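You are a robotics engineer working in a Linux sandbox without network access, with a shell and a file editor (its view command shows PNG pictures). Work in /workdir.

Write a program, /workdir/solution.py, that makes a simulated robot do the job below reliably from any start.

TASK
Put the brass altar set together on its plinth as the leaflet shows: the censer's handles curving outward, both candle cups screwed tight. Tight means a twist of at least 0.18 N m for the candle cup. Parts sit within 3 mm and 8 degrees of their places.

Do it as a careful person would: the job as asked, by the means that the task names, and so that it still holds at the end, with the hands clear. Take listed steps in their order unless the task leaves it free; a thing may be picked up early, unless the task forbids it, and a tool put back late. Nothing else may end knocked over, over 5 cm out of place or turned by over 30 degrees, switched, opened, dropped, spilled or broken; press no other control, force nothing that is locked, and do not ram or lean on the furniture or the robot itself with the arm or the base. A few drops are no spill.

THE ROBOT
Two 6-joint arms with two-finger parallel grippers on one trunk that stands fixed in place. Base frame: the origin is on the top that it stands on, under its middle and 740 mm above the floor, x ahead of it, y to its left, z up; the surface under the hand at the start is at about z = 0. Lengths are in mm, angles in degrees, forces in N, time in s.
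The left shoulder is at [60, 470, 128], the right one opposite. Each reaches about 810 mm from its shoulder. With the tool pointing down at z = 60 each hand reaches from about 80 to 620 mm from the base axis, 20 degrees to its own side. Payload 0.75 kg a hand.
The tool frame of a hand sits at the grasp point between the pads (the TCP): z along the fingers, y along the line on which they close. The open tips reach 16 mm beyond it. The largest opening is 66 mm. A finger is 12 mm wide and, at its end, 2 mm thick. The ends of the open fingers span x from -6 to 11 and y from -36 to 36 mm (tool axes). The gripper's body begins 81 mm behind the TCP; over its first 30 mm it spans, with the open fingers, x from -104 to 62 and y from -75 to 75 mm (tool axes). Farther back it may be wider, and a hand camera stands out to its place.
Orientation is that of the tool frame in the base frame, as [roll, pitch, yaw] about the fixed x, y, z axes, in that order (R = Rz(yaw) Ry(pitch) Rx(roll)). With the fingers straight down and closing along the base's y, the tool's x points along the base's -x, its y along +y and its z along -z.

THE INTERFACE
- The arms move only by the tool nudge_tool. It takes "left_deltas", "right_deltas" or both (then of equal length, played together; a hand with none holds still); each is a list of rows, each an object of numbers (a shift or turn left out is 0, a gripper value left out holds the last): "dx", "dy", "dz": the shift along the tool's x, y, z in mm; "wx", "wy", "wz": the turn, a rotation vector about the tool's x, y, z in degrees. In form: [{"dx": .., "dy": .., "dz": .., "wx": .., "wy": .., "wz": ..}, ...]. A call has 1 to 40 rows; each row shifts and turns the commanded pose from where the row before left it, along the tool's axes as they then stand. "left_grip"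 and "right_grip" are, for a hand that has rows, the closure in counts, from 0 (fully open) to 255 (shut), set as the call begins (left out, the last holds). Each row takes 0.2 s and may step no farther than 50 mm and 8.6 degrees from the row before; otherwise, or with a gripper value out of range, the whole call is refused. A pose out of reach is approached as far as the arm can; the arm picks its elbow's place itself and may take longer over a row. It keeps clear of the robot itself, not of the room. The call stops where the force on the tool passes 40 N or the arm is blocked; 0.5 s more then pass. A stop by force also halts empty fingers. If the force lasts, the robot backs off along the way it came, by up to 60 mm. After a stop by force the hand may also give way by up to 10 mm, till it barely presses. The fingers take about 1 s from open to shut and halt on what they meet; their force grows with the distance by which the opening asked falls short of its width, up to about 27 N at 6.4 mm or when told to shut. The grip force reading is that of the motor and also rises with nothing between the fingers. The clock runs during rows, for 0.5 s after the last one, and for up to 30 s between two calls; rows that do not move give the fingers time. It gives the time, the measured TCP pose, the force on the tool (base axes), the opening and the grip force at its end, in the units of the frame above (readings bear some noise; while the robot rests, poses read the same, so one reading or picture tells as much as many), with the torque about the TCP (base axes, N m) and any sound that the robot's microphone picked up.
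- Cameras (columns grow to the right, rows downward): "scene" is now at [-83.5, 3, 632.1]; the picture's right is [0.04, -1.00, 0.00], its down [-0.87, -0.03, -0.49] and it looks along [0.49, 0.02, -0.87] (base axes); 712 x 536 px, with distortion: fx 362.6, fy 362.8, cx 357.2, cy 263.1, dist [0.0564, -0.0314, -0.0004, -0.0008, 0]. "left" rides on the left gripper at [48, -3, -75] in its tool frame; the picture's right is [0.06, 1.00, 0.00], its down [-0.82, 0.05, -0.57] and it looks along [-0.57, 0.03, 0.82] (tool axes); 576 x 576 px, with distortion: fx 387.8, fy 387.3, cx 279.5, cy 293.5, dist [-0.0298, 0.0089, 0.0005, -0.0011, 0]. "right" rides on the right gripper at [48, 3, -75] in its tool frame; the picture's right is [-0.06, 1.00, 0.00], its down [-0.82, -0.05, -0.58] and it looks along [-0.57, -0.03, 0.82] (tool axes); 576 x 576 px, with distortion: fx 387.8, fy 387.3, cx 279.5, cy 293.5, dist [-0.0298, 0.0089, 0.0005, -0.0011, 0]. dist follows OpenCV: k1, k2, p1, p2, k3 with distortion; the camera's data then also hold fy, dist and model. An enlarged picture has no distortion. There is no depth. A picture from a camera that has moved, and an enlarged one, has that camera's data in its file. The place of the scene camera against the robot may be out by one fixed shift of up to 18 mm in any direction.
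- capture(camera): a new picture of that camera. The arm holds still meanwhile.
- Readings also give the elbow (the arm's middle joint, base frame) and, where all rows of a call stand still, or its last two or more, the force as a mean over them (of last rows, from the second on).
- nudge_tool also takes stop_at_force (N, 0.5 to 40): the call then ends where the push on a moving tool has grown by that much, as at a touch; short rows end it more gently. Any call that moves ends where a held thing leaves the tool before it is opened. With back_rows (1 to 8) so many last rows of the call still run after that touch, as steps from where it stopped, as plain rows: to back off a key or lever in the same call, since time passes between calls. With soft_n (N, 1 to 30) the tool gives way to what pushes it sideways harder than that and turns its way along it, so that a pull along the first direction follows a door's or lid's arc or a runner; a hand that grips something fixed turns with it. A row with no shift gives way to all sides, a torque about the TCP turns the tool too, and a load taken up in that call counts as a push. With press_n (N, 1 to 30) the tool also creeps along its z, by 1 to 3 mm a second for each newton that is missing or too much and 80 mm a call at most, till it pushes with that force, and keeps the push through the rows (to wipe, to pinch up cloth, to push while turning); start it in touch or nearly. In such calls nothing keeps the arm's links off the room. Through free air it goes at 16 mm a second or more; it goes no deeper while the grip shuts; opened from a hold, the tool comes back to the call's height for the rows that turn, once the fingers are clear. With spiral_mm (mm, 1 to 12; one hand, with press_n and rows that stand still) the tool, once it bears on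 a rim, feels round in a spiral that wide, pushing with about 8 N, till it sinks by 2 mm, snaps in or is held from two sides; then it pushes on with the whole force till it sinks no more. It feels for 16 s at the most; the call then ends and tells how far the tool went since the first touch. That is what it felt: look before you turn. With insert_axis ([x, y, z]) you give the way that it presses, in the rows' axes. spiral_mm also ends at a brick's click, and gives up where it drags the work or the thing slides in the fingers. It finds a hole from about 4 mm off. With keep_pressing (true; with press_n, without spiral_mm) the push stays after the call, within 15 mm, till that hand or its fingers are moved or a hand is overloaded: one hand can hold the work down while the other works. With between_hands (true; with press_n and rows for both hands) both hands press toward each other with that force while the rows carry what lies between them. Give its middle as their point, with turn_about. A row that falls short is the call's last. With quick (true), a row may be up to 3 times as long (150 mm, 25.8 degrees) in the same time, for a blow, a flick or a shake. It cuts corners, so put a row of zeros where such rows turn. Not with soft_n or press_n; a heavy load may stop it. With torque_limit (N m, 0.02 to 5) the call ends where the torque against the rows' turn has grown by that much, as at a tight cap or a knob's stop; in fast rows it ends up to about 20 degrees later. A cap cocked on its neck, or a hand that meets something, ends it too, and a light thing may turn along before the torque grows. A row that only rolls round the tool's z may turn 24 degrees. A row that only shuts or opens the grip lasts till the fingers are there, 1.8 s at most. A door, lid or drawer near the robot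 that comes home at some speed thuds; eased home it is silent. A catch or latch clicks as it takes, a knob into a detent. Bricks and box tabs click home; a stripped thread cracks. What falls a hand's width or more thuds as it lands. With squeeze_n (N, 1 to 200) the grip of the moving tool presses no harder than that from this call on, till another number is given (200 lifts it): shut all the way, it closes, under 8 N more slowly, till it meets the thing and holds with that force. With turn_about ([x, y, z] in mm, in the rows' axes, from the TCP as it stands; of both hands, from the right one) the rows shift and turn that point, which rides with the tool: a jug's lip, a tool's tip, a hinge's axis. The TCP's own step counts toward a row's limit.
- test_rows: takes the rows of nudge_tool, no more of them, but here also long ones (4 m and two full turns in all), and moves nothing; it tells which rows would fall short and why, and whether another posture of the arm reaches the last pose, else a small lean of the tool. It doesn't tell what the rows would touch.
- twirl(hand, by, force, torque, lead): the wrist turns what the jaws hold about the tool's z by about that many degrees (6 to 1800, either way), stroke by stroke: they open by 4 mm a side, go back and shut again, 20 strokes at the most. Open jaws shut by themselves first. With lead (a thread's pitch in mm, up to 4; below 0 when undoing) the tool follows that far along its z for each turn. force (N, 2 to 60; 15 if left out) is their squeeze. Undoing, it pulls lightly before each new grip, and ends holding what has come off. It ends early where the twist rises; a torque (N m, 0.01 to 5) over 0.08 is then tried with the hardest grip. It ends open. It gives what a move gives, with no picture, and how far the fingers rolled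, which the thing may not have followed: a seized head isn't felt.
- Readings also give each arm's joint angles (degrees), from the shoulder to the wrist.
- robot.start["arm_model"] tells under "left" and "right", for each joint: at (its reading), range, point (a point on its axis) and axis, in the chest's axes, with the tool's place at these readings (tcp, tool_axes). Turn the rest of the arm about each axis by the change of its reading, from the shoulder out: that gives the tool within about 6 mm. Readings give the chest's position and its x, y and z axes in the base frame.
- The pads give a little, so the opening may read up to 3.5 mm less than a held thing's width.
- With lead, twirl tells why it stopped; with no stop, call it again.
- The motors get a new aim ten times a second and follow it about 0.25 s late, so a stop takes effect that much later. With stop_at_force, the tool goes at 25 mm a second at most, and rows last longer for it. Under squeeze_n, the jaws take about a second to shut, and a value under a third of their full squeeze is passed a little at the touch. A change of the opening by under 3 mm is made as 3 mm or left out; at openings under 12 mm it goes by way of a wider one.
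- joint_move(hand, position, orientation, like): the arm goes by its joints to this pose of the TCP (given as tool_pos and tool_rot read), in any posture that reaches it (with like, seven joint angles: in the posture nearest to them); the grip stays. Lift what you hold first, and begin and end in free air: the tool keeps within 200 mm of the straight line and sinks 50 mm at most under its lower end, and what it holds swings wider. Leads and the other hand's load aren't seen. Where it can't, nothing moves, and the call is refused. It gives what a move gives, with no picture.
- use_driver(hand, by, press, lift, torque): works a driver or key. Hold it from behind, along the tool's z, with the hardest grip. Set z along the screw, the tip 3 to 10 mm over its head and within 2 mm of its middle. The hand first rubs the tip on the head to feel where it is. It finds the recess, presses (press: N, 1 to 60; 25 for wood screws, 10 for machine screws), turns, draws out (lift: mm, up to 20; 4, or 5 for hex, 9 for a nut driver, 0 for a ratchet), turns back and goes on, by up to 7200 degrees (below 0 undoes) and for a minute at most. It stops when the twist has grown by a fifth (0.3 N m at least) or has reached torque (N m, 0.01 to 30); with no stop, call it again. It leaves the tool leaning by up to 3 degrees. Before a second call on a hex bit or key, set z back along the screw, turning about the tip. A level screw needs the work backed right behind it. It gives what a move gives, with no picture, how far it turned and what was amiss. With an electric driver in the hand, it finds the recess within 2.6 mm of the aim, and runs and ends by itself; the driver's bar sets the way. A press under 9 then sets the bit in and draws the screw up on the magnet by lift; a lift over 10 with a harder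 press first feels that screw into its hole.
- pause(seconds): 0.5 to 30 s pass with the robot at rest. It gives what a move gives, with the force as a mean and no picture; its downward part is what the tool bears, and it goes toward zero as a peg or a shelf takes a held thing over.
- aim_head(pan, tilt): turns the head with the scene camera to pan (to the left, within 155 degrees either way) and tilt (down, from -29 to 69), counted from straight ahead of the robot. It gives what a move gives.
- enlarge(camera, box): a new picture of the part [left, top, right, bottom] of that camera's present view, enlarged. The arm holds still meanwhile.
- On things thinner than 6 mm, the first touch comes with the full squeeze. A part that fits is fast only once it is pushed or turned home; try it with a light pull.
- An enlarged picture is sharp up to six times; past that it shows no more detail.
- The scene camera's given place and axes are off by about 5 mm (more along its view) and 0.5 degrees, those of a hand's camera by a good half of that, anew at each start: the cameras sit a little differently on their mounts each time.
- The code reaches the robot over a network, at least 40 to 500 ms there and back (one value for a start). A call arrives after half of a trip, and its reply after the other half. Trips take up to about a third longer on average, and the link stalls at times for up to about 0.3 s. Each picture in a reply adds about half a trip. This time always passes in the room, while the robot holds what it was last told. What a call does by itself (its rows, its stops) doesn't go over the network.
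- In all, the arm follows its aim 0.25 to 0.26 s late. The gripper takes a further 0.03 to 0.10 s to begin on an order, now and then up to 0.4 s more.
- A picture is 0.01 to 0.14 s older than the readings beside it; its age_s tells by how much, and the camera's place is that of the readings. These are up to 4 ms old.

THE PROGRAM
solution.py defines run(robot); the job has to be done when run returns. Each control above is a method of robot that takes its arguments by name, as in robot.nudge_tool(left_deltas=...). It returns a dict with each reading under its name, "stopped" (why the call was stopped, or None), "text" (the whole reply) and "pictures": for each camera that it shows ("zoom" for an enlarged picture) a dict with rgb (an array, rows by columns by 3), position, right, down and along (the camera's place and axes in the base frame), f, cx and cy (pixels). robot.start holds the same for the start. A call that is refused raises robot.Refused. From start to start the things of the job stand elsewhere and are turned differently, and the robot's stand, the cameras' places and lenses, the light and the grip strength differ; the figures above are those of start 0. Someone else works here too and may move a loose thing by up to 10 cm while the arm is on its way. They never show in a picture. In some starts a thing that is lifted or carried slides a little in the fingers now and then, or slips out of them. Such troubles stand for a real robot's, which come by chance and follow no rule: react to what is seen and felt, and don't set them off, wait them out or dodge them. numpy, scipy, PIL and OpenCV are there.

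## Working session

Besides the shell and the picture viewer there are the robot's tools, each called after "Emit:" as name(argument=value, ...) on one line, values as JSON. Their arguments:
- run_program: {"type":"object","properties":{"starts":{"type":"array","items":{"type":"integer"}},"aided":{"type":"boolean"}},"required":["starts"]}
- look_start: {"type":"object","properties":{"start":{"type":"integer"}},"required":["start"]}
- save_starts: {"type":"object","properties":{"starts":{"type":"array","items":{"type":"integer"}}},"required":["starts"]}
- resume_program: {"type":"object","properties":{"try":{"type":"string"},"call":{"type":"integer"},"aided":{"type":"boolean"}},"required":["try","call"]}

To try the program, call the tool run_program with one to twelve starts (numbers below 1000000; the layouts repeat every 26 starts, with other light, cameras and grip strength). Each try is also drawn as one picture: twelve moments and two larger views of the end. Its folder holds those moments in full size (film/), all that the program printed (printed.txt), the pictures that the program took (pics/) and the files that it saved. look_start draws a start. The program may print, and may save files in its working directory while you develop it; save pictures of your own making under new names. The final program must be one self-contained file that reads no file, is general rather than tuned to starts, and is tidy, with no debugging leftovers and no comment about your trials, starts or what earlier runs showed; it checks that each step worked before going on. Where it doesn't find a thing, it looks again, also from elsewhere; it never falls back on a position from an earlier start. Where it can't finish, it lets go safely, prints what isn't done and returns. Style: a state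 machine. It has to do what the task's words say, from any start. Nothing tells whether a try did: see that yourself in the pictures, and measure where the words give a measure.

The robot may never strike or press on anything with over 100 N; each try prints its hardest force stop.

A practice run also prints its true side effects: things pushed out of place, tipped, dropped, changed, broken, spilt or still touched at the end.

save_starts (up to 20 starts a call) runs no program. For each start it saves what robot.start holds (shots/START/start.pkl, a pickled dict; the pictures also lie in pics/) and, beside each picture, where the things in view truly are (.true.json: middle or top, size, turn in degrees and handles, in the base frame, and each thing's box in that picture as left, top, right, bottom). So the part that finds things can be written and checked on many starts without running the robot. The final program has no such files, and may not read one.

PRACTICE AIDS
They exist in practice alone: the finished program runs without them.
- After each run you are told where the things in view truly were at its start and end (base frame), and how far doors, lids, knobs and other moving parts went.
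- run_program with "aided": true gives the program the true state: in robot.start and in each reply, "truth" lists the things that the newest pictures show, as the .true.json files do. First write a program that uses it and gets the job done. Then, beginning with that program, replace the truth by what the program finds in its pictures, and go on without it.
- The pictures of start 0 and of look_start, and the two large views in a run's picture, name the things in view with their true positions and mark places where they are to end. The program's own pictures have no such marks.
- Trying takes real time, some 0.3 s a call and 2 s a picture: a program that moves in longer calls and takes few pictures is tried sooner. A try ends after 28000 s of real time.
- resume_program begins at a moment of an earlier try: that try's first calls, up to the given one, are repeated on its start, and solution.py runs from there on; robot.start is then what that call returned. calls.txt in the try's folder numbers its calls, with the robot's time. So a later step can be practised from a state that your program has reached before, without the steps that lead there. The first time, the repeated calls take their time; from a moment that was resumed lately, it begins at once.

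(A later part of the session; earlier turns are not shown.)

```bash
cd /workdir && cat src/d_arm.py
```

```text
from c_vision import *


# ---------------------------------------------------------------- the arms

class Trouble(Exception):
    """A step did not go as planned."""


UPPER_ARM = np.array([59.55, 0.0, 300.0])
FOREARM, WRIST_TO_TOOL = 300.0, 199.8
JOINT_EASE = np.array([(-145, -72, 63, -105, 38, -135), (145, 42, 143, 105, 100, 135)], float)
JOINT_LIMITS = np.array([(-165, -92, 28, -165, 18, -165), (165, 64, 168, 165, 120, 165)], float)
JOINT_STOPS = JOINT_LIMITS + [[-9], [5.5]]
MOST_TRIM = np.array([0.3, 0.7, 1.0, 0.5, 0.6, 0.5])
TOUCH = 9.0
ARM_BASE = Mesh("black", lathe([(104, -128), (104, -118), (70, -54), (55, 30)], 16), spacing=8)
UPPER_LINK = Mesh("black", stack([(z, -35, x, -52, 52) for z, x in ((-30, 35), (240, 35), (270, 90), (335, 90))]),
                  spacing=15)
FORE_LINK = Mesh("black", loft([(70, 100, -30), (70, 90, 130), (60, 80, 330)]), spacing=15)

# How far things may be from where they are read: the joints, the shoulder's place and tilt, two lengths, the tool.
LINKAGE_SIGMA = [2.5] * 6 + [2.5] * 3 + [0.6] * 2 + [2.5] * 2 + [1.2] * 3
SLACK_SIGMA = [0.4] * 3 + [0.12] * 3
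MOUNT_SIGMA = [2.5, 2.5, 5.0] + [0.3] * 3


def link_poses(joints, lengths=(0.0, 0.0)):
    """The upper arm, the forearm and the tool, seen from the shoulder."""
    a, s, e, r, p, t = np.moveaxis(joints, -1, 0)
    upper = spin("z", a) @ spin("y", s)
    fore = upper @ shift(UPPER_ARM[0], 0, UPPER_ARM[2] + lengths[0]) @ spin("y", e)
    wrist = fore @ shift(z=FOREARM + lengths[1]) @ spin("z", r) @ spin("y", p) @ spin("z", t)
    return upper, fore, wrist @ shift(z=WRIST_TO_TOOL)


def joints_for(T):
    """The joint angles for tool poses seen from the shoulder; the arm is stretched where they are out of reach."""
    wrist = T[..., :3, 3] - WRIST_TO_TOOL * T[..., :3, 2]
    upper, offset = np.linalg.norm(UPPER_ARM), np.arctan2(UPPER_ARM[0], UPPER_ARM[2])
    bend = np.arccos(np.clip((np.sum(wrist ** 2, axis=-1) - upper ** 2 - FOREARM ** 2) / (2 * upper * FOREARM), -1, 1))
    lean = np.arctan2(np.hypot(wrist[..., 0], wrist[..., 1]), wrist[..., 2])
    lean = lean - np.arctan2(FOREARM * np.sin(bend), upper + FOREARM * np.cos(bend))
    a, s, e = heading(wrist), np.degrees(lean - offset), np.degrees(bend + offset)
    M = inverse(spin("z", a) @ spin("y", s + e)) @ T
    p = np.degrees(np.arccos(np.clip(M[..., 2, 2], -1, 1)))
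    return np.stack([a, s, e, heading(M[..., :2, 2]), p, 180 - heading(M[..., 2, :2]) % 360], axis=-1)


def strain(joints):
    """A cost that grows towards the joints' limits and is infinite beyond them."""
    costs = ((joints - np.clip(joints, *JOINT_EASE)) / (20, 20, 25, 60, 20, 30)) ** 2
    within = np.all(joints == np.clip(joints, *JOINT_LIMITS), axis=-1)
    return np.where(within, np.sum(costs * np.maximum(costs, 1), axis=-1), np.inf)


class Linkage(Frame):
    """Where the tool is, given the joints' readings and the small errors of the arm."""

    size = len(LINKAGE_SIGMA)

    def __init__(self, shoulder):
        super().__init__(shoulder)
        self.shoulder, self.joints, self.errors = shoulder, np.zeros(6), np.zeros(self.size)

    def poses(self, joints, errors=None):
        errors = self.errors if errors is None else errors
        base = self.shoulder @ from_twist(np.r_[errors[6:11], 0])
        upper, fore, tool = link_poses(joints + errors[:6], errors[11:13])
        return base @ upper, base @ fore, base @ tool @ pose(p=errors[13:])

    def solve(self, T):
        """The readings at which the tool truly has the given poses."""
        base = self.shoulder @ from_twist(np.r_[self.errors[6:11], 0])
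        wanted = joints_for(inverse(base) @ T @ pose(p=-self.errors[13:]))
        longer = link_poses(wanted, self.errors[11:13])[2]
        return 2 * wanted - joints_for(longer) - self.errors[:6]

    def turn(self, joints):
        self.joints, self.T, self.known_levers = joints, self.poses(joints)[2], None

    def move(self, step):
        levers = self.known_levers
        self.errors = self.errors + step
        self.turn(self.joints)
        self.known_levers = levers

    def levers(self):
        if self.known_levers is None:
            moved = np.array([self.poses(self.joints, self.errors + step)[2] for step in np.eye(self.size) * 0.01])
            self.known_levers = to_twist(inverse(self.T) @ moved).T / 0.01
        return self.known_levers


class Arm:
    """One arm: its frames and bodies, and how it is moved despite the play of its joints."""

    def __init__(self, robot, side, belief):
        self.robot, self.side, self.belief = robot, side, belief
        self.shoulder = pose(p=np.add(robot.start["chest position"], robot.start["arm_model"][side]["point"][1]).round())
        self.linkage = Linkage(self.shoulder)
        self.tool = Frame(np.eye(4), self.linkage)
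        self.links = [Body(ARM_BASE, self.shoulder), Body(UPPER_LINK, np.eye(4)), Body(FORE_LINK, np.eye(4))]
        self.fingers = [Body(mesh, np.eye(4), self.tool) for mesh in FINGER_ENDS + FINGER_ROOTS]
        self.bodies = self.links + self.fingers + [Body(HAND, np.eye(4), self.tool)]
        mount = inverse(self.read_pose(robot.start)) @ camera_pose(robot.start["pictures"][side])
        self.camera = Camera(robot, side, mount, self.tool)
        for frame, sigma in ((self.linkage, LINKAGE_SIGMA), (self.tool, SLACK_SIGMA), (self.camera, MOUNT_SIGMA)):
            belief.reset(frame, sigma)
        self.take(robot.start)
        self.aim, self.aim_known = self.joints, False
        self.trim = np.zeros((2, 6))
        self.load, self.shut = None, False

    @property
    def joints(self):
        return self.linkage.joints

    @property
    def pose(self):
        return self.tool.world

    @property
    def pinching(self):
        return self.shut and self.opening > 2

    @property
    def twist(self):
        """The torque that resists a clockwise turn about the vertical, from its share in the wrist's last joint."""
        return np.dot(self.reply[self.side + "_torque"], self.pose[:3, 2]) / self.pose[2, 2]

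    def read_pose(self, reply):
        turn = Rotation.from_euler("xyz", reply[self.side + "_tool_rot"], degrees=True)
        return pose(turn.as_matrix(), reply[self.side + "_tool_pos"])

    def place_fingers(self, opening):
        for finger, sign in zip(self.fingers, (1, -1, 1, -1)):
            finger.T = shift(y=sign * opening / 2)

    def take(self, reply):
        self.reply, self.opening = reply, reply[self.side + "_opening"]
        self.place_fingers(self.opening)
        joints = joints_for(inverse(self.shoulder) @ self.read_pose(reply))
        self.belief.fade(self.tool, np.exp(-np.linalg.norm(joints - self.joints) / 60), SLACK_SIGMA)
        self.linkage.turn(joints)
        self.links[1].T, self.links[2].T, _ = self.linkage.poses(joints)

    def solve(self, T):
        return self.linkage.solve(T @ inverse(self.tool.T))

    def call(self, control, **arguments):
        """Runs one of the robot's controls; a stop or a refusal is trouble."""
        try:
            self.take(getattr(self.robot, control)(**arguments))
        except self.robot.Refused as refusal:
            raise Trouble(f"{control} was refused: {refusal}")
        if self.reply["stopped"] or "out of reach" in self.reply["text"]:
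            self.aim_known = False
        if self.reply["stopped"]:
            raise Trouble(f"the {self.side} arm was stopped: {self.reply['stopped']}")

    def play_band(self, joints):
        """How far the aim leads each joint while it turns backwards, and while it turns forwards."""
        reach = (spin("y", joints[1])[0, :3] @ UPPER_ARM + FOREARM * np.sin(np.radians(joints[1] + joints[2]))) / 400
        return self.trim + [(-0.12, -0.1 - 2.1 * reach, -0.6, -0.17, -0.27, -0.17),
                            (0.14, 0.55 - 0.85 * reach, 0.3, 0.17, 0.2, 0.15)]

    def anchor(self):
        """Gives the arm an absolute aim where it stands, since rows only add to the last aim and so do their errors."""
        aim = self.aim
        if not self.aim_known:
            self.aim, aim = self.joints, self.joints + self.play_band(self.joints).mean(0)
        T = self.shoulder @ link_poses(aim)[2]
        with suppress(Trouble):
            self.call("joint_move", hand=self.side, position=T[:3, 3].tolist(), like=self.reply[self.side + "_joint angles"],
                      orientation=Rotation.from_matrix(T[:3, :3]).as_euler("xyz", degrees=True).tolist())
            self.aim, self.aim_known = aim, True

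    def follow(self, path, still=1):
        """Takes the joints through the given readings, one to a row, and tells which way each went last."""
        if not self.aim_known:
            self.anchor()
        aims, last, lead, ways = [self.aim], self.joints, self.aim - self.joints, np.zeros(6, int)
        for joints in path:
            moving = np.abs(joints - last) > 0.04
            ways, last = np.where(moving, np.sign(joints - last), ways), np.where(moving, joints, last)
            backwards, forwards = self.play_band(joints)
            aim = joints + np.select([ways > 0, ways < 0], [forwards, backwards], lead)
            distance, angle = gap(*link_poses(np.array([aims[-1], aim]))[2])
            aims += list(np.linspace(aims[-1], aim, 2 + int(max(distance / 42, angle / 7.5)))[1:])
        poses = link_poses(np.array(aims + aims[-1:] * still))[2]
        rows = [dict(zip(("dx", "dy", "dz", "wx", "wy", "wz"), row))
                for row in to_twist(inverse(poses[:-1]) @ poses[1:]).tolist()]
        for first in range(0, len(rows), 40):
            self.call("nudge_tool", **{self.side + "_deltas": rows[first:first + 40]})
            self.aim = aims[min(first + 40, len(aims) - 1)]
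        if gap(*link_poses(np.array([self.joints, last]))[2])[0] > 25:
            self.aim_known = False
            raise Trouble(f"the {self.side} arm has not followed its way")
        return ways

    def line(self, start, goal, pace):
        """Readings that take the tool straight from one pose to another, so many millimetres apart."""
        distance, angle = gap(start, goal)
        steps = 1 + int(max(distance, 4 * angle) / pace)
        return self.solve(np.array([blend(start, goal, f) for f in np.arange(1, steps + 1) / steps]))

    @staticmethod
    def sweep(corners, pace, ease=True):
        """Readings that lead through corners, the tool at most so many millimetres apart.

        With ease they go gently at both ends and where the arm is stretched, as friction then reads like a push."""
        dense = np.vstack([np.linspace(a, b, 12, endpoint=False) for a, b in zip(corners, corners[1:])] + [corners[-1]])
        poses = link_poses(dense)[2]
        distance, angle = gap(poses[:-1], poses[1:])
        steps = np.maximum.reduce([distance, 4.5 * angle, 4.5 * np.abs(np.diff(dense, axis=0)).max(1)])
        along = np.r_[0, np.cumsum(steps * np.interp(dense[1:, 2], (40, 65), (3 if ease else 1, 1)))]
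        ramp = np.cumsum(np.minimum(pace, (4 if ease else pace) * 1.7 ** np.arange(200.0).clip(0, 20)))
        half = np.r_[ramp[ramp < along[-1] / 2 - 2], along[-1] / 2]
        places = np.r_[half, along[-1] - half[-2::-1], along[-1]]
        return np.array([np.interp(places, along, column) for column in dense.T]).T

    def can_glide(self, start, goal):
        path = self.line(start, goal, 5)
        return np.all((path > JOINT_STOPS[0]) & (path < JOINT_STOPS[1]))

    def backed(self, T, distance):
        """The tool pose drawn back along the fingers, by the distance or as far as the joints allow."""
        poses = (T @ shift(z=-back) for back in np.arange(distance, 0, -8))
        return next((goal for goal in poses if self.can_glide(T, goal)), T)

    def glide(self, goal, pace=4.0, free=True):
        """Moves the tool straight to a pose; in free air, what it misses by improves the play bands."""
        if not self.can_glide(blend(self.pose, goal, 0.8), goal):
            raise Trouble(f"the {self.side} arm cannot go straight there")
        path = self.line(self.pose, goal, pace)
        ways = self.follow(path)
        if free and self.aim_known:
            self.trim += np.clip(path[-1] - self.joints, -1, 1) * np.where(ways == [[-1], [1]], 0.4, 0.15 * np.abs(ways))
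            self.trim = np.clip(self.trim, -MOST_TRIM, MOST_TRIM)

    def creep(self, goal):
        """Glides along the fingers to a pose, at last in small steps; tells whether it got there without touching down."""
        self.glide(goal @ shift(z=-8), 5)
        unloaded = self.reply[self.side + "_force"][2]
        for back in (6, 4, 2, 0):
            self.glide(goal @ shift(z=-back), free=False)
            if self.reply[self.side + "_force"][2] > max(unloaded, 3) + TOUCH:
                self.glide(shift(z=1) @ self.pose, free=False)
                return False
        return True

    def settle(self, goal, point=PINCH, tolerance=0.5, tries=6):
        """Glides until a point of the tool is close enough to where the goal has it, and tells how close."""
        for attempt in range(tries + 1):
            miss = apply(goal, point) - apply(self.pose, point)
            miss = np.linalg.norm(miss * (1, 1, 0.3))
            if attempt == tries or miss < tolerance * (1 + 0.15 * attempt) and gap(goal, self.pose)[1] < 1:
                return miss
            self.glide(goal)

    def grip(self, opening):
        counts, self.shut = int(np.clip(255 * (1 - opening / FULL_OPENING), 0, 255)), opening == 0
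        self.call("nudge_tool", **{self.side + "_deltas": [{"dx": 0.0}], self.side + "_grip": counts})
```

```bash
cd /workdir && cat src/e_world.py
```

```text
from d_arm import *


# ---------------------------------------------------------------- what is where

CAMERA_POLE = Body(Mesh("black", skin([lathe([(r, z)], 12)[0] + (x, 0, 0) for r, x, z in (
    (60, 0, 0), (60, 0, 20), (38, -9, 21), (38, -200, 450))]), spacing=15), np.eye(4))
PLINTH_TOP = 26.0
ON_THE_TABLE = (0.0, 0.0, 0.15, 0.25, 0.25, 0.0)
PERCHED = (0.0, 0.0, 8.0, 10.0, 10.0, 0.0)
SHOVED_SIGMA = (35.0, 35.0, 0.0, 0.0, 0.0, 6.0)
MISFIT_SIGMA = (1.5, 1.5, 0.0, 0.0, 0.0, 1.0)
NUDGED_SIGMA = (0.4, 0.4, 0.0, 0.0, 0.0, 0.1)
SEATED_SIGMA = (0.4, 0.4, 2.0, 1.5, 1.5, 2.0)
RELEASED_SIGMA = np.array([1.0, 1.0, 2.0, 1.5, 1.5, 2.0])
RATTLE_SIGMA = (0.25, 0.25, 0.1, 0.2, 0.2, 0.4)
PICTURE_SIGMA = (0.1, 0.1, 0.1, 0.04, 0.04, 0.04)
Guess = namedtuple("Guess", "score kind pose")


class Thing(Body):
    """A thing that pictures have shown; quality tells how well it matched them."""

    def __init__(self, kind, T):
        super().__init__(kind.mesh, T)
        self.kind, self.quality = kind, 0.0


def overlap(a, b):
    """Whether two bodies come close as seen from above."""
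    if np.linalg.norm((a.middle - b.middle)[:2]) > a.mesh.radius + b.mesh.radius:
        return False
    first, second = (apply(body.world, body.mesh.cloud)[:, :2] for body in (a, b))
    return KDTree(second).query(first[::5])[0].min() < 3


def nearest_copy(kind, wanted, present):
    """The pose that looks like the wanted one and takes the least turn from the present one."""
    if kind.round:
        return pose(swing(present[:3, 2], wanted[:3, 2]) @ present[:3, :3], wanted[:3, 3])
    copies = wanted @ kind.copies
    return copies[np.argmin(gap(copies, present)[1])]


class World:
    """The arms, the things on the table, and the looking that keeps track of them."""

    def __init__(self, robot):
        self.robot, self.belief = robot, Belief()
        self.arms = [Arm(robot, side, self.belief) for side in ("left", "right")]
        stand = Frame(np.eye(4))
        self.head = Frame(np.eye(4), stand)
        self.eye = Camera(robot, "scene", np.eye(4), self.head)
        self.belief.reset(stand, (8, 8, 8, 0.05, 0.05, 0.05))
        self.belief.reset(self.eye, (4, 4, 6, 0.5, 0.5, 0.5))
        self.things, self.seated = [], {}

    @property
    def bodies(self):
        return self.things + [body for arm in self.arms for body in arm.bodies] + [CAMERA_POLE]

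    @property
    def plinth(self):
        return next(iter(self.all_of(PLINTH)), None)

    def all_of(self, kind):
        return [thing for thing in self.things if thing.kind is kind]

    def loose(self, kind=None):
        return [thing for thing in self.things if thing.parent is None and thing.kind in ([kind] if kind else PARTS)]

    def add(self, kind, T):
        """Adds a thing that lies on the table or, where it is tilted or overlaps another, perhaps on that."""
        thing = Thing(kind, T)
        tilted = all(angle_between(T[2, :3], rest[2, :3]) > 5 for rest in kind.steady)
        perched = kind in PARTS and (tilted or any(overlap(thing, other) for other in self.things if other.kind is not LEAFLET))
        self.things.append(thing)
        self.belief.reset(thing, np.add(PERCHED if perched else ON_THE_TABLE, (15, 15, 0, 0, 0, 6)), pose(p=thing.middle))
        return thing

    def forget(self, thing):
        """Drops a thing, and all that it bears, from what is known."""
        for other in [other for other in self.things if thing in other.chain()]:
            self.things.remove(other)
            self.belief.forget(other)
        self.seated = {name: part for name, part in self.seated.items() if part in self.things}

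    def attach(self, thing, parent, T, sigma, axes=None):
        """Puts a thing at a pose in the world, from where it moves with the parent."""
        thing.parent, thing.T = parent, inverse(parent.world) @ T if parent else T
        self.belief.reset(thing, sigma, axes)

    def bearer(self, name):
        return self.seated[PLACES[name].bearer] if PLACES[name].bearer else self.plinth

    def seat(self, name):
        return self.bearer(name).world @ PLACES[name].seat

    def open_places(self, kind):
        """The empty places for a kind of part whose bearers are there."""
        return [name for name, place in PLACES.items() if place.kind is kind and name not in self.seated
                and self.plinth and place.bearer in (None, *self.seated)]

    def offset(self, name, part):
        """The shift and the turn of a part from a seat."""
        return to_twist(inverse(nearest_copy(part.kind, self.seat(name), part.world)) @ part.world)

    def sits(self, name, part):
        """Whether a part is down in a seat, with no corner of its underside left on the rim."""
        T, mesh = from_twist(self.offset(name, part)), part.mesh
        highest = apply(T, mesh.vertices[mesh.vertices[:, 2] < 0.1])[:, 2].max()
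        aside = np.hypot(*(apply(T, mesh.middle) - mesh.middle)[:2])
        return -3 - THREAD * (part.kind is CUP) < highest < 3 and aside < 5 and gap(T, np.eye(4))[1] < 10

    def engaged(self, part):
        """How far a part has to rise to be free of the seat that it may be in."""
        offsets = {name: self.offset(name, part) for name in self.open_places(part.kind)}
        return max([0] + [PLACES[name].depth - offset[2] for name, offset in offsets.items() if np.hypot(*offset[:2]) < 12])

    def take_in(self, name, part):
        """From now on the part is taken to be in the seat, which holds it sideways."""
        T = nearest_copy(part.kind, self.seat(name), part.world) @ shift(z=self.offset(name, part)[2])
        self.attach(part, self.bearer(name), T, SEATED_SIGMA)
        self.seated[name] = part

    # ------------------------------------------------------------ pictures

    def overview(self):
        picture = self.robot.capture(camera="scene")["pictures"]["scene"]
        self.head.T = camera_pose(picture)
        return View(picture, self.eye)

    def look(self, views, watched, reach=None):
        """Corrects the belief from the views, and tells which of the watched bodies they bear out."""
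        for view in views:
            view.frame = Frame(np.eye(4), view.frame)
            self.belief.reset(view.frame, PICTURE_SIGMA)
        saved, seen = self.belief.save(), []
        sightings = [(view, body) for body in watched for view in views if view.shows(body)]
        while sightings:
            fit = Fit(self.belief, sightings, self.bodies, reach)
            outlines = {body: fit.agreement(body) for _, body in sightings}
            shares = {body: share for body, (share, count) in outlines.items() if count >= 10}
            worst = min(shares, key=shares.get, default=None)
            if worst is None or shares[worst] > 0.5:
                inner = {body: fit.agreement(body, outline=False) for body in outlines}
                seen = [body for body, (share, count) in inner.items() if body in shares or share > 0.5 and count > 30]
                break
            self.belief.restore(saved)
            sightings = [(view, body) for view, body in sightings if body is not worst]
        for view in views:
            self.belief.forget(view.frame)
        return seen

    def look_at_set(self, views, parts):
        """Looks at the plinth, what is on it and some parts, which are sought more widely if they are not seen."""
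        for thing in [self.plinth, *self.seated.values()]:
            self.belief.loosen(thing, RATTLE_SIGMA if thing.parent else NUDGED_SIGMA)
        watched = dict.fromkeys([*parts, self.plinth, *self.seated.values()])
        seen = self.look(views, watched)
        missed = [part for part in parts if part not in seen]
        for part in missed:
            self.belief.loosen(part, RELEASED_SIGMA * 2.5)
        return self.look(views, watched) if missed else seen

    def locate_camera(self, arm):
        """Finds how a hand's camera sits on its mount from where it sees the dark fingers at two openings."""
        shifts = np.mgrid[-12:13:1.5, -12:13:1.5, -15:16:1.5].reshape(3, -1).T
        views, scores = {}, np.zeros(len(shifts))
        for opening in (20.4, FULL_OPENING):
            arm.grip(opening)
            view = views[opening] = arm.camera.view()
            for finger in arm.fingers[:2]:
                points, normals, outline = edge_samples(view, finger, arm.fingers)
                pixels = view.pixels(apply(inverse(arm.camera.world) @ finger.world, points[outline]) - shifts[:, None])
                inside, outside = (view.sample(pixels + side * normals[outline]).max(2) + 12 for side in (-5, 5))
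                scores += np.tanh(np.log(outside / inside) / 0.3).sum(1)
        arm.camera.move(np.r_[shifts[scores.argmax()], 0, 0, 0])
        for opening, view in views.items():
            arm.place_fingers(opening)
            self.look([view], arm.fingers[:2], 7)

    # ------------------------------------------------------------ finding things

    def survey(self, view):
        """Identifies what is new in a view."""
        if not self.all_of(LEAFLET):
            self.find_leaflet(view)
        for kind in (PLINTH, BLOCK):
            for blob in [] if self.all_of(kind) else self.evidence(view, kind.mesh.material).blobs(600)[:2]:
                if self.identify(view, blob, [kind]):
                    break
        tried = []
        for _ in range(30):
            blobs = [blob for blob in self.evidence(view, "brass").blobs(150)
                     if not any(np.abs(blob.mean(0) - pixel).max() < 2 for pixel in tried)]
            if not blobs or all(len(self.all_of(kind)) >= kind.count for kind in PARTS):
                break
            tried.append(blobs[0].mean(0))
            part = self.identify(view, blobs[0], PARTS)
            for name in self.open_places(part.kind) if part else []:
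                if self.sits(name, part):
                    self.take_in(name, part)

    def drop_vanished(self, view):
        """Forgets the things that a view no longer shows where they were, and tells which."""
        things = self.loose() + self.all_of(BLOCK) + list(self.seated.values())
        vanished = [thing for thing in things if self.support(view, thing) < (0.25 if thing.parent else 0.4)]
        for thing in vanished:
            self.forget(thing)
        return vanished

    def follow_plinth(self, view):
        """Makes sure of the plinth's place, in case it has been moved."""
        for sigma in (NUDGED_SIGMA, SHOVED_SIGMA):
            self.belief.loosen(self.plinth, sigma)
            if self.plinth in self.look([view], [self.plinth, *self.seated.values()]):
                return
        self.forget(self.plinth)

    def evidence(self, view, material, zoom=1.0):
        """What the view shows of a material, apart from the known bodies."""
        hiding = [body for body in self.bodies if body.mesh.material in (material, "black", "brass", "paper")]
        evidence = Evidence(view, material, hiding, min(1.0, zoom))
        if material != "brass":
            evidence.tone[Evidence(view, "brass", [], evidence.zoom).tone > 0.45] = 0
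        return evidence

    def support(self, view, thing):
        """How much of a thing's colour the view shows where the thing should be visible."""
        points = apply(thing.world, thing.mesh.sparse)
        pixels = view.project(points)
        pixels = pixels[view.holds(pixels)]
        index = view.cast(self.bodies, pixels)[0]
        columns, rows = np.round(pixels[index == self.bodies.index(thing)]).astype(int).T
        tones = cv2.dilate(view.tones[thing.mesh.material], np.ones((3, 3)))[rows, columns]
        tones = tones[(tones > 0) | (view.tones["grey"][rows, columns] < 0)]
        return tones.mean() if len(tones) > 0.3 * len(points) else 1.0

    def find_leaflet(self, view):
        """The leaflet stands facing the robot. It is as pale as the wall, so it is found by the edges of its lower part."""
        half, front = LEAFLET.mesh.high[:2]
        lower = np.linspace((-half, front - 3, 5), (half, front - 3, 5), 15)
        side = np.linspace((half, front - 3, 5), (half, front - 28, 44), 6)
        edges = np.vstack([lower, side, side * (-1, 1, 1)])
        inward = np.repeat([(0, -6, 9), (-9, 0, 0), (9, 0, 0)], (15, 6, 6), axis=0)
        x, y, yaw = np.mgrid[440:780:8, -200:340:8, 82:99:4].reshape(3, -1)
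        poses, tone = shift(x, y) @ spin("z", yaw), self.evidence(view, "paper").tone
        pixels = (view.project(points @ poses[:, :3, :3].transpose(0, 2, 1) + poses[:, None, :3, 3])
                  for points in (edges + inward, edges - inward))
        inside, outside = (cv2.remap(tone, places.astype(np.float32), None, cv2.INTER_LINEAR) for places in pixels)
        scores = np.mean(inside - outside, axis=1)
        if scores.max() > 0.5:
            view = copy.copy(view)
            view.frame = Frame(view.frame.world)
            Fit(self.belief, [(view, self.add(LEAFLET, poses[scores.argmax()]))], self.bodies, 7)

    def identify(self, view, blob, kinds):
        """Finds the kind and pose that best explain a patch of colour, and adds that thing."""
        points = view.on_level(blob, 20)
        extent = np.linalg.norm(points - points.mean(0), axis=1).max()
        close = view.camera.closeup(points.mean(0), extent + 50)
        guesses = self.guesses(close, view, blob, {kind: kind.steady for kind in kinds})
        if all(guess.score < 0.8 for guess in guesses):
            missing = {kind: kind.tumbled for kind in kinds if kind in PARTS and len(self.all_of(kind)) < kind.count}
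            guesses += [guess._replace(score=guess.score - 0.08) for guess in self.guesses(close, view, blob, missing)]
        best = max(guesses, key=lambda guess: guess.score, default=None)
        if best is None or best.score < 0.55:
            return None
        thing, _ = self.add_fitted(close, best)
        thing.quality = best.score
        self.belief.loosen(thing, MISFIT_SIGMA, pose(p=thing.middle))
        if len(self.all_of(best.kind)) > best.kind.count:
            self.forget(min(self.loose(best.kind), key=lambda part: part.quality))
        return thing if thing in self.things else None

    def guesses(self, close, view, blob, rests):
        """The likeliest few ways in which things can lie to give that silhouette, given some rests for each kind."""
        points = view.on_level(blob, 20)
        scale = close.scale(points.mean(0))
        extent = np.linalg.norm(points - points.mean(0), axis=1).max()
        over_plinth = self.plinth and np.all(np.abs(
            apply(inverse(self.plinth.world), view.on_level(blob.mean(0), PLINTH_TOP + 10))) < PLINTH.mesh.high + 15)
        found = []
        for kind in rests:
            evidence = self.evidence(close, kind.mesh.material, min(1.0, 45 / extent) / scale)
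            for T in map(self.seat, self.open_places(kind)):
                found.append(Guess(evidence.match(kind.mesh, T, 3 * scale)[0], kind, T))
            for rest, floor in itertools.product(rests[kind], (0, PLINTH_TOP) if over_plinth else (0,)):
                rest = shift(z=floor) @ rest
                height = apply(rest, kind.mesh.middle)[2]
                x, y, _ = view.on_level(blob.mean(0), height)
                pixel, tried = close.project((x, y, height)), []
                for yaw in range(0, 360 // len(kind.copies) if abs(rest[2, 2]) > 0.99 else 360, 15 if kind.round else 10):
                    T = shift(x, y) @ spin("z", yaw) @ rest
                    score, offset = evidence.match(kind.mesh, T, (18 + 0.7 * abs(extent - kind.mesh.radius)) * scale)
                    tried.append(Guess(score, kind, pose(p=close.on_level(pixel + offset, height) - (x, y, height)) @ T))
                scores = np.array([guess.score for guess in tried])
                peaks = (scores >= np.roll(scores, 1)) & (scores >= np.roll(scores, -1))
                found += itertools.compress(tried, peaks)
        found.sort(key=lambda guess: -guess.score)
        return [self.refine(close, guess) for guess in found[:4] if guess.score > max(0.5, found[0].score - 0.35)]

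    def add_fitted(self, view, guess):
        thing = self.add(guess.kind, guess.pose)
        reach = max(7, (3 + 0.06 * thing.mesh.radius) * view.scale(thing.middle))
        return thing, Fit(self.belief, [(view, thing)], self.bodies, reach)

    def refine(self, view, guess):
        """Fits a guess to the edges in a view and scores it from 0 to 1, leaving the belief as it was."""
        saved = self.belief.save()
        evidence = self.evidence(view, guess.kind.mesh.material, 1.5 / view.scale(guess.pose[:3, 3]))
        thing, fit = self.add_fitted(view, guess)
        score = 0.5 * fit.agreement()[0] + 0.25 * evidence.match(thing.mesh, thing.world, 0)[0]
        refined = Guess(score, guess.kind, thing.world)
        self.things.remove(thing)
        self.belief.restore(saved)
        return refined
```

```bash
cd /workdir && cat src/f_planner.py
```

```text
from e_world import *


# ---------------------------------------------------------------- room to move

# The robot itself keeps a hand this far from its arm's base.
SHY_OF_BASE = 23.0
HAND_CORNERS = HAND.vertices
FINGER_CORNERS = np.vstack([mesh.vertices for mesh in (FINGER_ENDS[0], FINGER_ROOTS[0])])


def height_of_hand(poses, opening):
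    """How high the fingers and the gripper's body are above the table at tool poses."""
    up, fingers = poses[..., 2, :], FINGER_CORNERS + (0, opening / 2, 0)
    return [(up[..., :3] @ corners.T).min(-1) + up[..., 3]
            for corners in (np.vstack([fingers, fingers * (1, -1, 1)]), HAND_CORNERS)]


def home_of(arm):
    """Where an idle hand waits: out of the way, with its camera on the middle of the table."""
    y = arm.shoulder[1, 3]
    return shift(300, y, 280) @ spin("z", -78 * np.sign(y)) @ spin("y", 168)


class Room:
    """Tells how much room an arm has among everything else."""

    def __init__(self, world, arm, ignoring=(), adding=()):
        self.arm = arm
        ignoring = [arm.load, *arm.bodies[1:], *ignoring]
        points = np.vstack([apply(body.world, body.mesh.cloud) for body in (*world.bodies, *adding) if body not in ignoring])
        self.points = points[points[:, 2] > 1.5]
        self.tree = KDTree(self.points, balanced_tree=False)
        self.base = apply(arm.shoulder, ARM_BASE.sparse)

    def near(self, T, middle, radius):
        found = self.tree.query_ball_point(apply(T, middle), radius, return_sorted=False)
        return apply(inverse(T), self.points[found])

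    def at(self, T, closed, opened):
        """The room, up to 30 mm, of the fingers between two openings and of the rest of the arm."""
        fingers, hand = height_of_hand(T, opened)
        fingers = min(fingers, finger_distances(self.near(T, (0, 0, -30), 100), closed, opened).min(initial=30))
        hand = min(hand, hand_distances(self.near(T, (-20, 0, -125), 135)).min(initial=30))
        hand = min(hand, hand_distances(apply(inverse(T), self.base)).min() - SHY_OF_BASE)
        forearm = apply(self.arm.linkage.poses(self.arm.solve(T))[1], np.linspace((0, 0, 0), (0, 0, FOREARM + 20), 9))
        return fingers, min(hand, self.tree.query(forearm, distance_upper_bound=90)[0].min() - 50)

    def in_transit(self, T):
        """The least room of the fingers as they are, the arm and what it holds."""
        fingers, hand = self.at(T, self.arm.opening, self.arm.opening)
        room, load = min(fingers, hand - 5), self.arm.load
        if load:
            points = apply(T @ load.T, load.mesh.sparse)
            room = min(room, points[:, 2].min(), self.tree.query(points, distance_upper_bound=32)[0].min() - 2)
        return room

    def penalty(self, poses, width):
        """The cost of how near the hand comes to things at the poses, as it opens or closes on the width."""
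        fingers, hand = np.min([self.at(T, width, opening_for(width)) for T in poses], axis=0)
        if fingers < 0.8 or hand < 0:
            return np.inf
        return max(0, 1.5 - fingers / 4) ** 2 + max(0, 2 - hand / 12) ** 2 + (hand < 7) * (27 - hand)

    def raised(self, T, height):
        """Readings for the pose lifted to a height, drawn in or pushed out as far as the arm needs."""
        T = shift(z=max(height - T[2, 3], 0)) @ T
        outward = unit((T[:3, 3] - self.arm.shoulder[:3, 3]) * (1, 1, 0))
        options = self.arm.solve(pose(p=np.outer([0, -20, 20, -40, 40, -70, -110], outward)) @ T)
        return options[np.argmin(np.maximum(strain(options), 1.5))]

    def way(self, start, goal, margin):
        """The readings at the corners of the lowest clear way between two tool poses, or None."""
        ends = self.arm.solve(np.array([start, goal]))
        rooms = [self.in_transit(T) - 1.5 for T in (start, goal)]
        low, high = sorted((start[2, 3], goal[2, 3]))
        for height in [low, *(high + rise for rise in (0, 30, 60, 100, 150, 210))]:
            corners = [ends[0], *(self.raised(T, height) for T in (start, goal) if T[2, 3] < height - 1), ends[1]]
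            if np.isinf(strain(np.array(corners[1:-1] or [JOINT_LIMITS.mean(0)]))).any():
                continue
            poses = self.arm.linkage.poses(self.arm.sweep(corners, 12, ease=False))[2]
            tapers = [room + margin * gap(poses, T)[0] / 90 for room, T in zip(rooms, (start, goal))]
            needed = np.minimum(margin, np.minimum(*tapers))
            order = np.argsort(np.arange(len(poses)) % 5, kind="stable")
            if all(self.in_transit(poses[k]) >= needed[k] for k in order):
                return corners
        return None


# ---------------------------------------------------------------- choosing grasps

TAKE, SEAT, SET_DOWN, OFFER, RECEIVE = "take", "seat", "set down", "offer", "receive"
HOVER = 12.0
# A handle is light enough to be turned into line by pads that close on it askew.
SKEWS = [pose(p=PINCH - 2 * UP) @ from_twist((0, 0, 0, 13 * x, 0, 13 * z)) @ pose(p=-PINCH)
         for x, z in itertools.product((-1, 0, 1), repeat=2) if x or z]
Move = namedtuple("Move", "action arm subject part_pose tool_pose width")
Stroke = namedtuple("Stroke", "arm grasp first middle last")


def standoff(mesh, grasp):
    """How far the open hand stays back from a grasp so as to be clear of the part and see it."""
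    return float(np.clip(FINGERTIP + 14 - apply(inverse(grasp), mesh.vertices)[:, 2].min(), 45, 95))


def free_spots(world, part, count=10):
    """Places on the table, between the arms, that leave room for a part and a hand."""
    bodies = [body for body in world.things + [CAMERA_POLE] if body is not part]
    tree = KDTree(np.vstack([apply(body.world, body.mesh.cloud)[:, :2] for body in bodies]))
    grid = np.mgrid[100:480:15, -330:331:15].reshape(2, -1).T.astype(float)
    room = tree.query(grid)[0] - np.linalg.norm(part.mesh.high[:2])
    merit = np.where(room > 28, np.minimum(room, 70) - np.abs(grid[:, 1]) / 8 - np.abs(grid[:, 0] - 230) / 10, -np.inf)
    spots = []
    while len(spots) < count and np.isfinite(merit.max()):
        spots.append(grid[merit.argmax()])
        merit[np.linalg.norm(grid - spots[-1], axis=1) < 90] = -np.inf
    return np.reshape(spots, (-1, 2))


def way_to_let_go(world, arm):
    """A move that sets the held part down as it hangs, or None."""
    room, part, moves = Room(world, arm), arm.load, []
    for spot, yaw in itertools.product(free_spots(world, part), range(0, 360, 30)):
        T = spin("z", yaw) @ arm.pose
        fingers, hand = height_of_hand(T, opening_for(arm.opening))
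        lowest = min(apply(T @ part.T, part.mesh.vertices)[:, 2].min(), fingers - 2, hand - 9)
        T = shift(*spot - apply(T @ part.T, part.mesh.middle)[:2], -lowest) @ T
        cost = strain(arm.solve(np.array([T, shift(z=25) @ T]))).max() + room.penalty([T], arm.opening)
        moves.append((cost, Move(SET_DOWN, arm, None, T @ part.T, T, arm.opening)))
    cost, move = min(moves, key=lambda pair: pair[0], default=(np.inf, None))
    return move if np.isfinite(cost) else None


def best_stroke(world, cup):
    """The arm, the grasp and the range of clockwise turns that do best for screwing a cup on, or None."""
    point, width = CUP.pinches[0].point, CUP.pinches[0].width
    grasps = [pose(p=np.negative(point)) @ T for T in CUP.grasps.poses if T[2, 2] < -0.6 and T[1, 1] > 0]
    turns, best, best_merit = np.arange(720, 0, -10), None, 0
    for arm, other in itertools.permutations(world.arms):
        room = Room(world, arm, [cup] + other.bodies[1:])
        for grasp in grasps:
            tools = pose(p=apply(cup.world, point)) @ spin("z", turns[:36]) @ grasp
            rooms = (room.at(T, width, opening_for(width)) if cost < 1.3 else (0, 0)
                     for T, cost in zip(tools, strain(arm.solve(tools))))
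            free = [fingers > 6 and hand > 14 for fingers, hand in rooms] * 2
            for clear, run in itertools.groupby(zip(free, turns), key=lambda pair: pair[0]):
                run = [turn for _, turn in run][:25]
                merit, middle = clear * (run[0] - run[-1]) * grasp[2, 2] ** 2, run[len(run) // 2]
                entry = arm.solve(tools[(720 - middle) // 10 % 36] @ shift(z=-45))
                if merit > best_merit and run[0] - run[-1] >= 30 and np.isfinite(strain(entry)):
                    best, best_merit = Stroke(arm, grasp, run[0], middle, run[-1]), merit
    return best


class Route:
    """The cheapest chain of moves that brings one of some parts to one of some places, or else to a free spot.

    It is a shortest path in a graph whose nodes are holds and resting poses. An edge's cost is at first
    hopeful; the room that the hand has is only measured for the edges of the best chain so far."""

    GOAL, START = 0, 1

    def __init__(self, world, parts, places, shunned=(), foreseen=()):
        self.world, self.parts, self.kind, self.shunned, self.foreseen = world, parts, parts[0].kind, shunned, foreseen
        self.grasps, self.nodes, self.batches, self.rooms = self.kind.grasps, 2, [], {}
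        holder = next((arm for arm in world.arms if arm.load is parts[0]), None)
        if holder:
            held = inverse(parts[0].T)
            like = self.nearest_grasp(held)
            self.grasps = Grasps(*(np.r_[known, [new]] for known, new in zip(self.grasps, (
                self.turn @ held, self.grasps.widths[like], 0))))
        every = np.arange(len(self.grasps.poses))
        self.holds = {arm: self.new_nodes(len(every)) for arm in world.arms}
        if holder:
            self.holds[holder][-1] = self.START
        for arm, holds in self.holds.items():
            for part in [] if holder else parts:
                self.link(TAKE, arm, part, part.world @ self.kind.copies[:, None], every, self.START, holds)
            for name in places:
                self.link(SEAT, arm, name, world.seat(name) @ self.kind.copies[:, None], every, holds, self.GOAL)
        self.cost, self.moves = self.search()
        if self.cost > 4:
            self.link_regrasps(every, self.kind.steady, final=not places)
            if places:
                self.link_handovers(like if holder else None)
            if self.kind is HANDLE and not holder:
                self.link_skews(every)
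            self.cost, self.moves = self.search()
        if self.cost > 12 and self.kind.fallen:
            self.link_regrasps(every, self.kind.fallen, final=False)
            self.cost, self.moves = self.search()

    def nearest_grasp(self, held):
        """The listed grasp most like the one that the hand has; the part's symmetry may turn it."""
        distance, angle = gap(self.kind.copies[:, None] @ held, self.grasps.poses)
        turn, like = np.unravel_index(np.argmin(distance + angle), angle.shape)
        self.turn = self.kind.copies[turn]
        return like

    def new_nodes(self, count):
        self.nodes += count
        return np.arange(self.nodes - count, self.nodes)

    def link(self, action, arm, subject, part_poses, grasps, sources, targets, extra=0.0):
        """Adds an edge for each pose of the part and grasp that the arm can reach; tells which those are."""
        tools = part_poses @ self.grasps.poses[grasps]
        shape = tools.shape[:-2]
        chosen = tools[..., 2, 2] < (0.35 if action in (OFFER, RECEIVE) else -0.3)
        if action in (TAKE, RECEIVE):
            chosen &= grasps < len(self.kind.grasps.poses)
        tools, part_poses = tools[chosen], np.broadcast_to(part_poses, shape + (4, 4))[chosen]
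        grasps, sources, targets, extra = (np.broadcast_to(v, shape)[chosen] for v in (grasps, sources, targets, extra))
        rise = PLACES[subject].depth + HOVER if action == SEAT else 25
        costs = np.max([strain(arm.solve(T)) for T in (tools, tools @ shift(z=-50), shift(z=rise) @ tools)], axis=0)
        lean = angle_between(tools[:, :3, 2], -UP)
        costs = costs + 0.3 + extra + (lean / (120 if action in (OFFER, RECEIVE) else 45)) ** 2
        costs += (action in (TAKE, RECEIVE)) * self.grasps.costs[grasps]
        fingers, hand = height_of_hand(tools, opening_for(self.grasps.widths.max()))
        costs[(fingers < -5) | (hand < 7)] = np.inf
        for shunned in self.shunned:
            if shunned.action == action and shunned.arm is arm:
                distance, angle = gap(tools, shunned.tool_pose)
                costs += 2.0 * ((distance < 25) & (angle < 25))
        kept = np.isfinite(costs)
        self.batches.append(dict(action=action, arm=arm, subject=subject, part_poses=part_poses[kept],
                                 grasps=grasps[kept], sources=sources[kept], targets=targets[kept],
                                 costs=costs[kept], judged=set()))
        chosen[chosen] = kept
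        return chosen

    def link_skews(self, every):
        """Edges that take a part a little askew; their pose of the part is the one that it gets in the hand."""
        poses = self.grasps.poses
        for (arm, holds), part, skew in itertools.product(self.holds.items(), self.parts, SKEWS):
            tools = part.world @ poses @ skew
            lift = np.clip(1.3 - height_of_hand(tools, opening_for(self.grasps.widths.max()))[0], 0, 2)
            self.link(TAKE, arm, part, shift(z=lift) @ tools @ inverse(poses), every, self.START, holds, 1.5 + lift / 2)

    def link_regrasps(self, every, rests, final):
        """Edges that set the part down on the table and, unless that is final, take it again."""
        rests = np.array([spin("z", yaw) @ rest for rest in rests
                          for yaw in range(0, 360 // len(self.kind.copies) if abs(rest[2, 2]) > 0.99 else 360, 30)])
        spots = free_spots(self.world, self.parts[0])
        poses = (shift(spots[:, :1], spots[:, 1:]) @ rests).reshape(-1, 1, 1, 4, 4) @ self.kind.copies[:, None]
        level = np.abs((poses @ self.grasps.poses)[..., 2, 1]) < 0.2
        station, turn, grasps = np.nonzero(level)
        nodes, poses = self.new_nodes(len(poses))[station], poses[station, turn, 0]
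        for arm, holds in self.holds.items():
            self.link(SET_DOWN, arm, None, poses, grasps, holds[grasps], self.GOAL if final else nodes, 2.0)
            self.link(TAKE, arm, None, poses, grasps, nodes, holds[grasps])

    def link_handovers(self, like):
        """Edges that pass the part from hand to hand."""
        if self.kind.handovers is None:
            return
        gives, takes, turns, costs = self.kind.handovers
        if like is not None:
            pairs = np.r_[np.arange(len(gives)), np.flatnonzero(gives == like)]
            gives = np.r_[gives, np.full(len(pairs) - len(gives), len(self.grasps.poses) - 1)]
            takes, turns, costs = takes[pairs], turns[pairs], costs[pairs]
        poses = np.array([pose(p=point) @ spin("z", yaw) @ spin("x", tilt) @ spin("y", nod)
                          for point in ((190, 0, 170), (200, 0, 240)) for yaw in range(0, 360, 30)
                          for tilt in (-60, -30, 0, 30, 60) for nod in (-45, 0, 45)])
        offers, pair_offer = np.unique(gives, return_inverse=True)
        for giver, taker in itertools.permutations(self.world.arms):
            nodes = self.new_nodes(len(poses) * len(offers)).reshape(len(poses), -1)
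            possible = self.link(OFFER, giver, None, poses[:, None], offers, self.holds[giver][offers], nodes, 2.5)
            station, pair = np.nonzero(possible[:, pair_offer])
            self.link(RECEIVE, taker, None, poses[station] @ turns[pair], takes[pair],
                      nodes[station, pair_offer[pair]], self.holds[taker][takes[pair]], costs[pair])

    def move(self, batch, k):
        T, grasp = batch["part_poses"][k], batch["grasps"][k]
        return Move(batch["action"], batch["arm"], batch["subject"], T, T @ self.grasps.poses[grasp],
                    self.grasps.widths[grasp])

    def penalty(self, move):
        """What the nearness of other things adds to a move's cost."""
        moved = move.subject if move.action == TAKE and move.subject else self.parts[0] if len(self.parts) == 1 else None
        if (move.arm, moved) not in self.rooms:
            others = [body for arm in self.world.arms if arm is not move.arm for body in arm.bodies[1:]]
            self.rooms[move.arm, moved] = Room(self.world, move.arm, [moved] + others, self.foreseen)
        poses = [move.tool_pose @ shift(z=-back) for back in (0, 20, 45)]
        if move.action == SEAT:
            poses.append(shift(z=PLACES[move.subject].depth / 2 + HOVER) @ move.tool_pose)
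        return self.rooms[move.arm, moved].penalty(poses, move.width)

    def search(self):
        """The cost and the moves of the best chain whose edges have all been judged."""
        if not self.batches:
            return np.inf, []
        sources, targets, costs = (np.concatenate([b[key] for b in self.batches]) for key in ("sources", "targets", "costs"))
        firsts = np.cumsum([0] + [len(batch["costs"]) for batch in self.batches])
        order = np.argsort(sources, kind="stable")
        nodes, starts = np.unique(sources[order], return_index=True)
        leaving = dict(zip(nodes, np.split(order, starts[1:])))
        for _ in range(1500 if len(order) else 0):
            to_go = np.full(self.nodes, np.inf)
            to_go[self.GOAL] = 0
            ranked_costs, ranked_targets = costs[order], targets[order]
            for _ in range(8):
                to_go[nodes] = np.minimum.reduceat(ranked_costs + to_go[ranked_targets], starts)
            if np.isinf(to_go[self.START]):
                break
            chain, node = [], self.START
            while node != self.GOAL:
                edge = leaving[node][np.argmin(costs[leaving[node]] + to_go[targets[leaving[node]]])]
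                number = np.searchsorted(firsts, edge, side="right") - 1
                chain.append((edge, self.batches[number], edge - firsts[number]))
                node = targets[edge]
            hopeful = [(edge, batch, k) for edge, batch, k in chain if k not in batch["judged"]]
            for edge, batch, k in hopeful:
                batch["judged"].add(k)
                costs[edge] = batch["costs"][k] = costs[edge] + self.penalty(self.move(batch, k))
            if sum(costs[edge] for edge, _, _ in chain) < to_go[self.START] + 0.15:
                return to_go[self.START], [self.move(batch, k) for _, batch, k in chain]
        return np.inf, []


def rescue(world):
    """The moves that bring to a free spot a part which the growing set would hem in, if there is one."""
    seats = {None: world.plinth.world}
    for name, place in PLACES.items():
        seats[name] = seats[place.bearer] @ place.seat
    for part in world.loose():
        if np.all(np.abs(apply(inverse(world.plinth.world), part.middle)) < PLINTH.mesh.high + 110):
            foreseen = [Body(place.kind.mesh, seats[name]) for name, place in PLACES.items()
                        if PARTS.index(place.kind) <= PARTS.index(part.kind)]
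            now, later = Route(world, [part], []), Route(world, [part], [], foreseen=foreseen)
            if later.cost > max(now.cost + 1.5, 6):
                return now.moves
    return []
```

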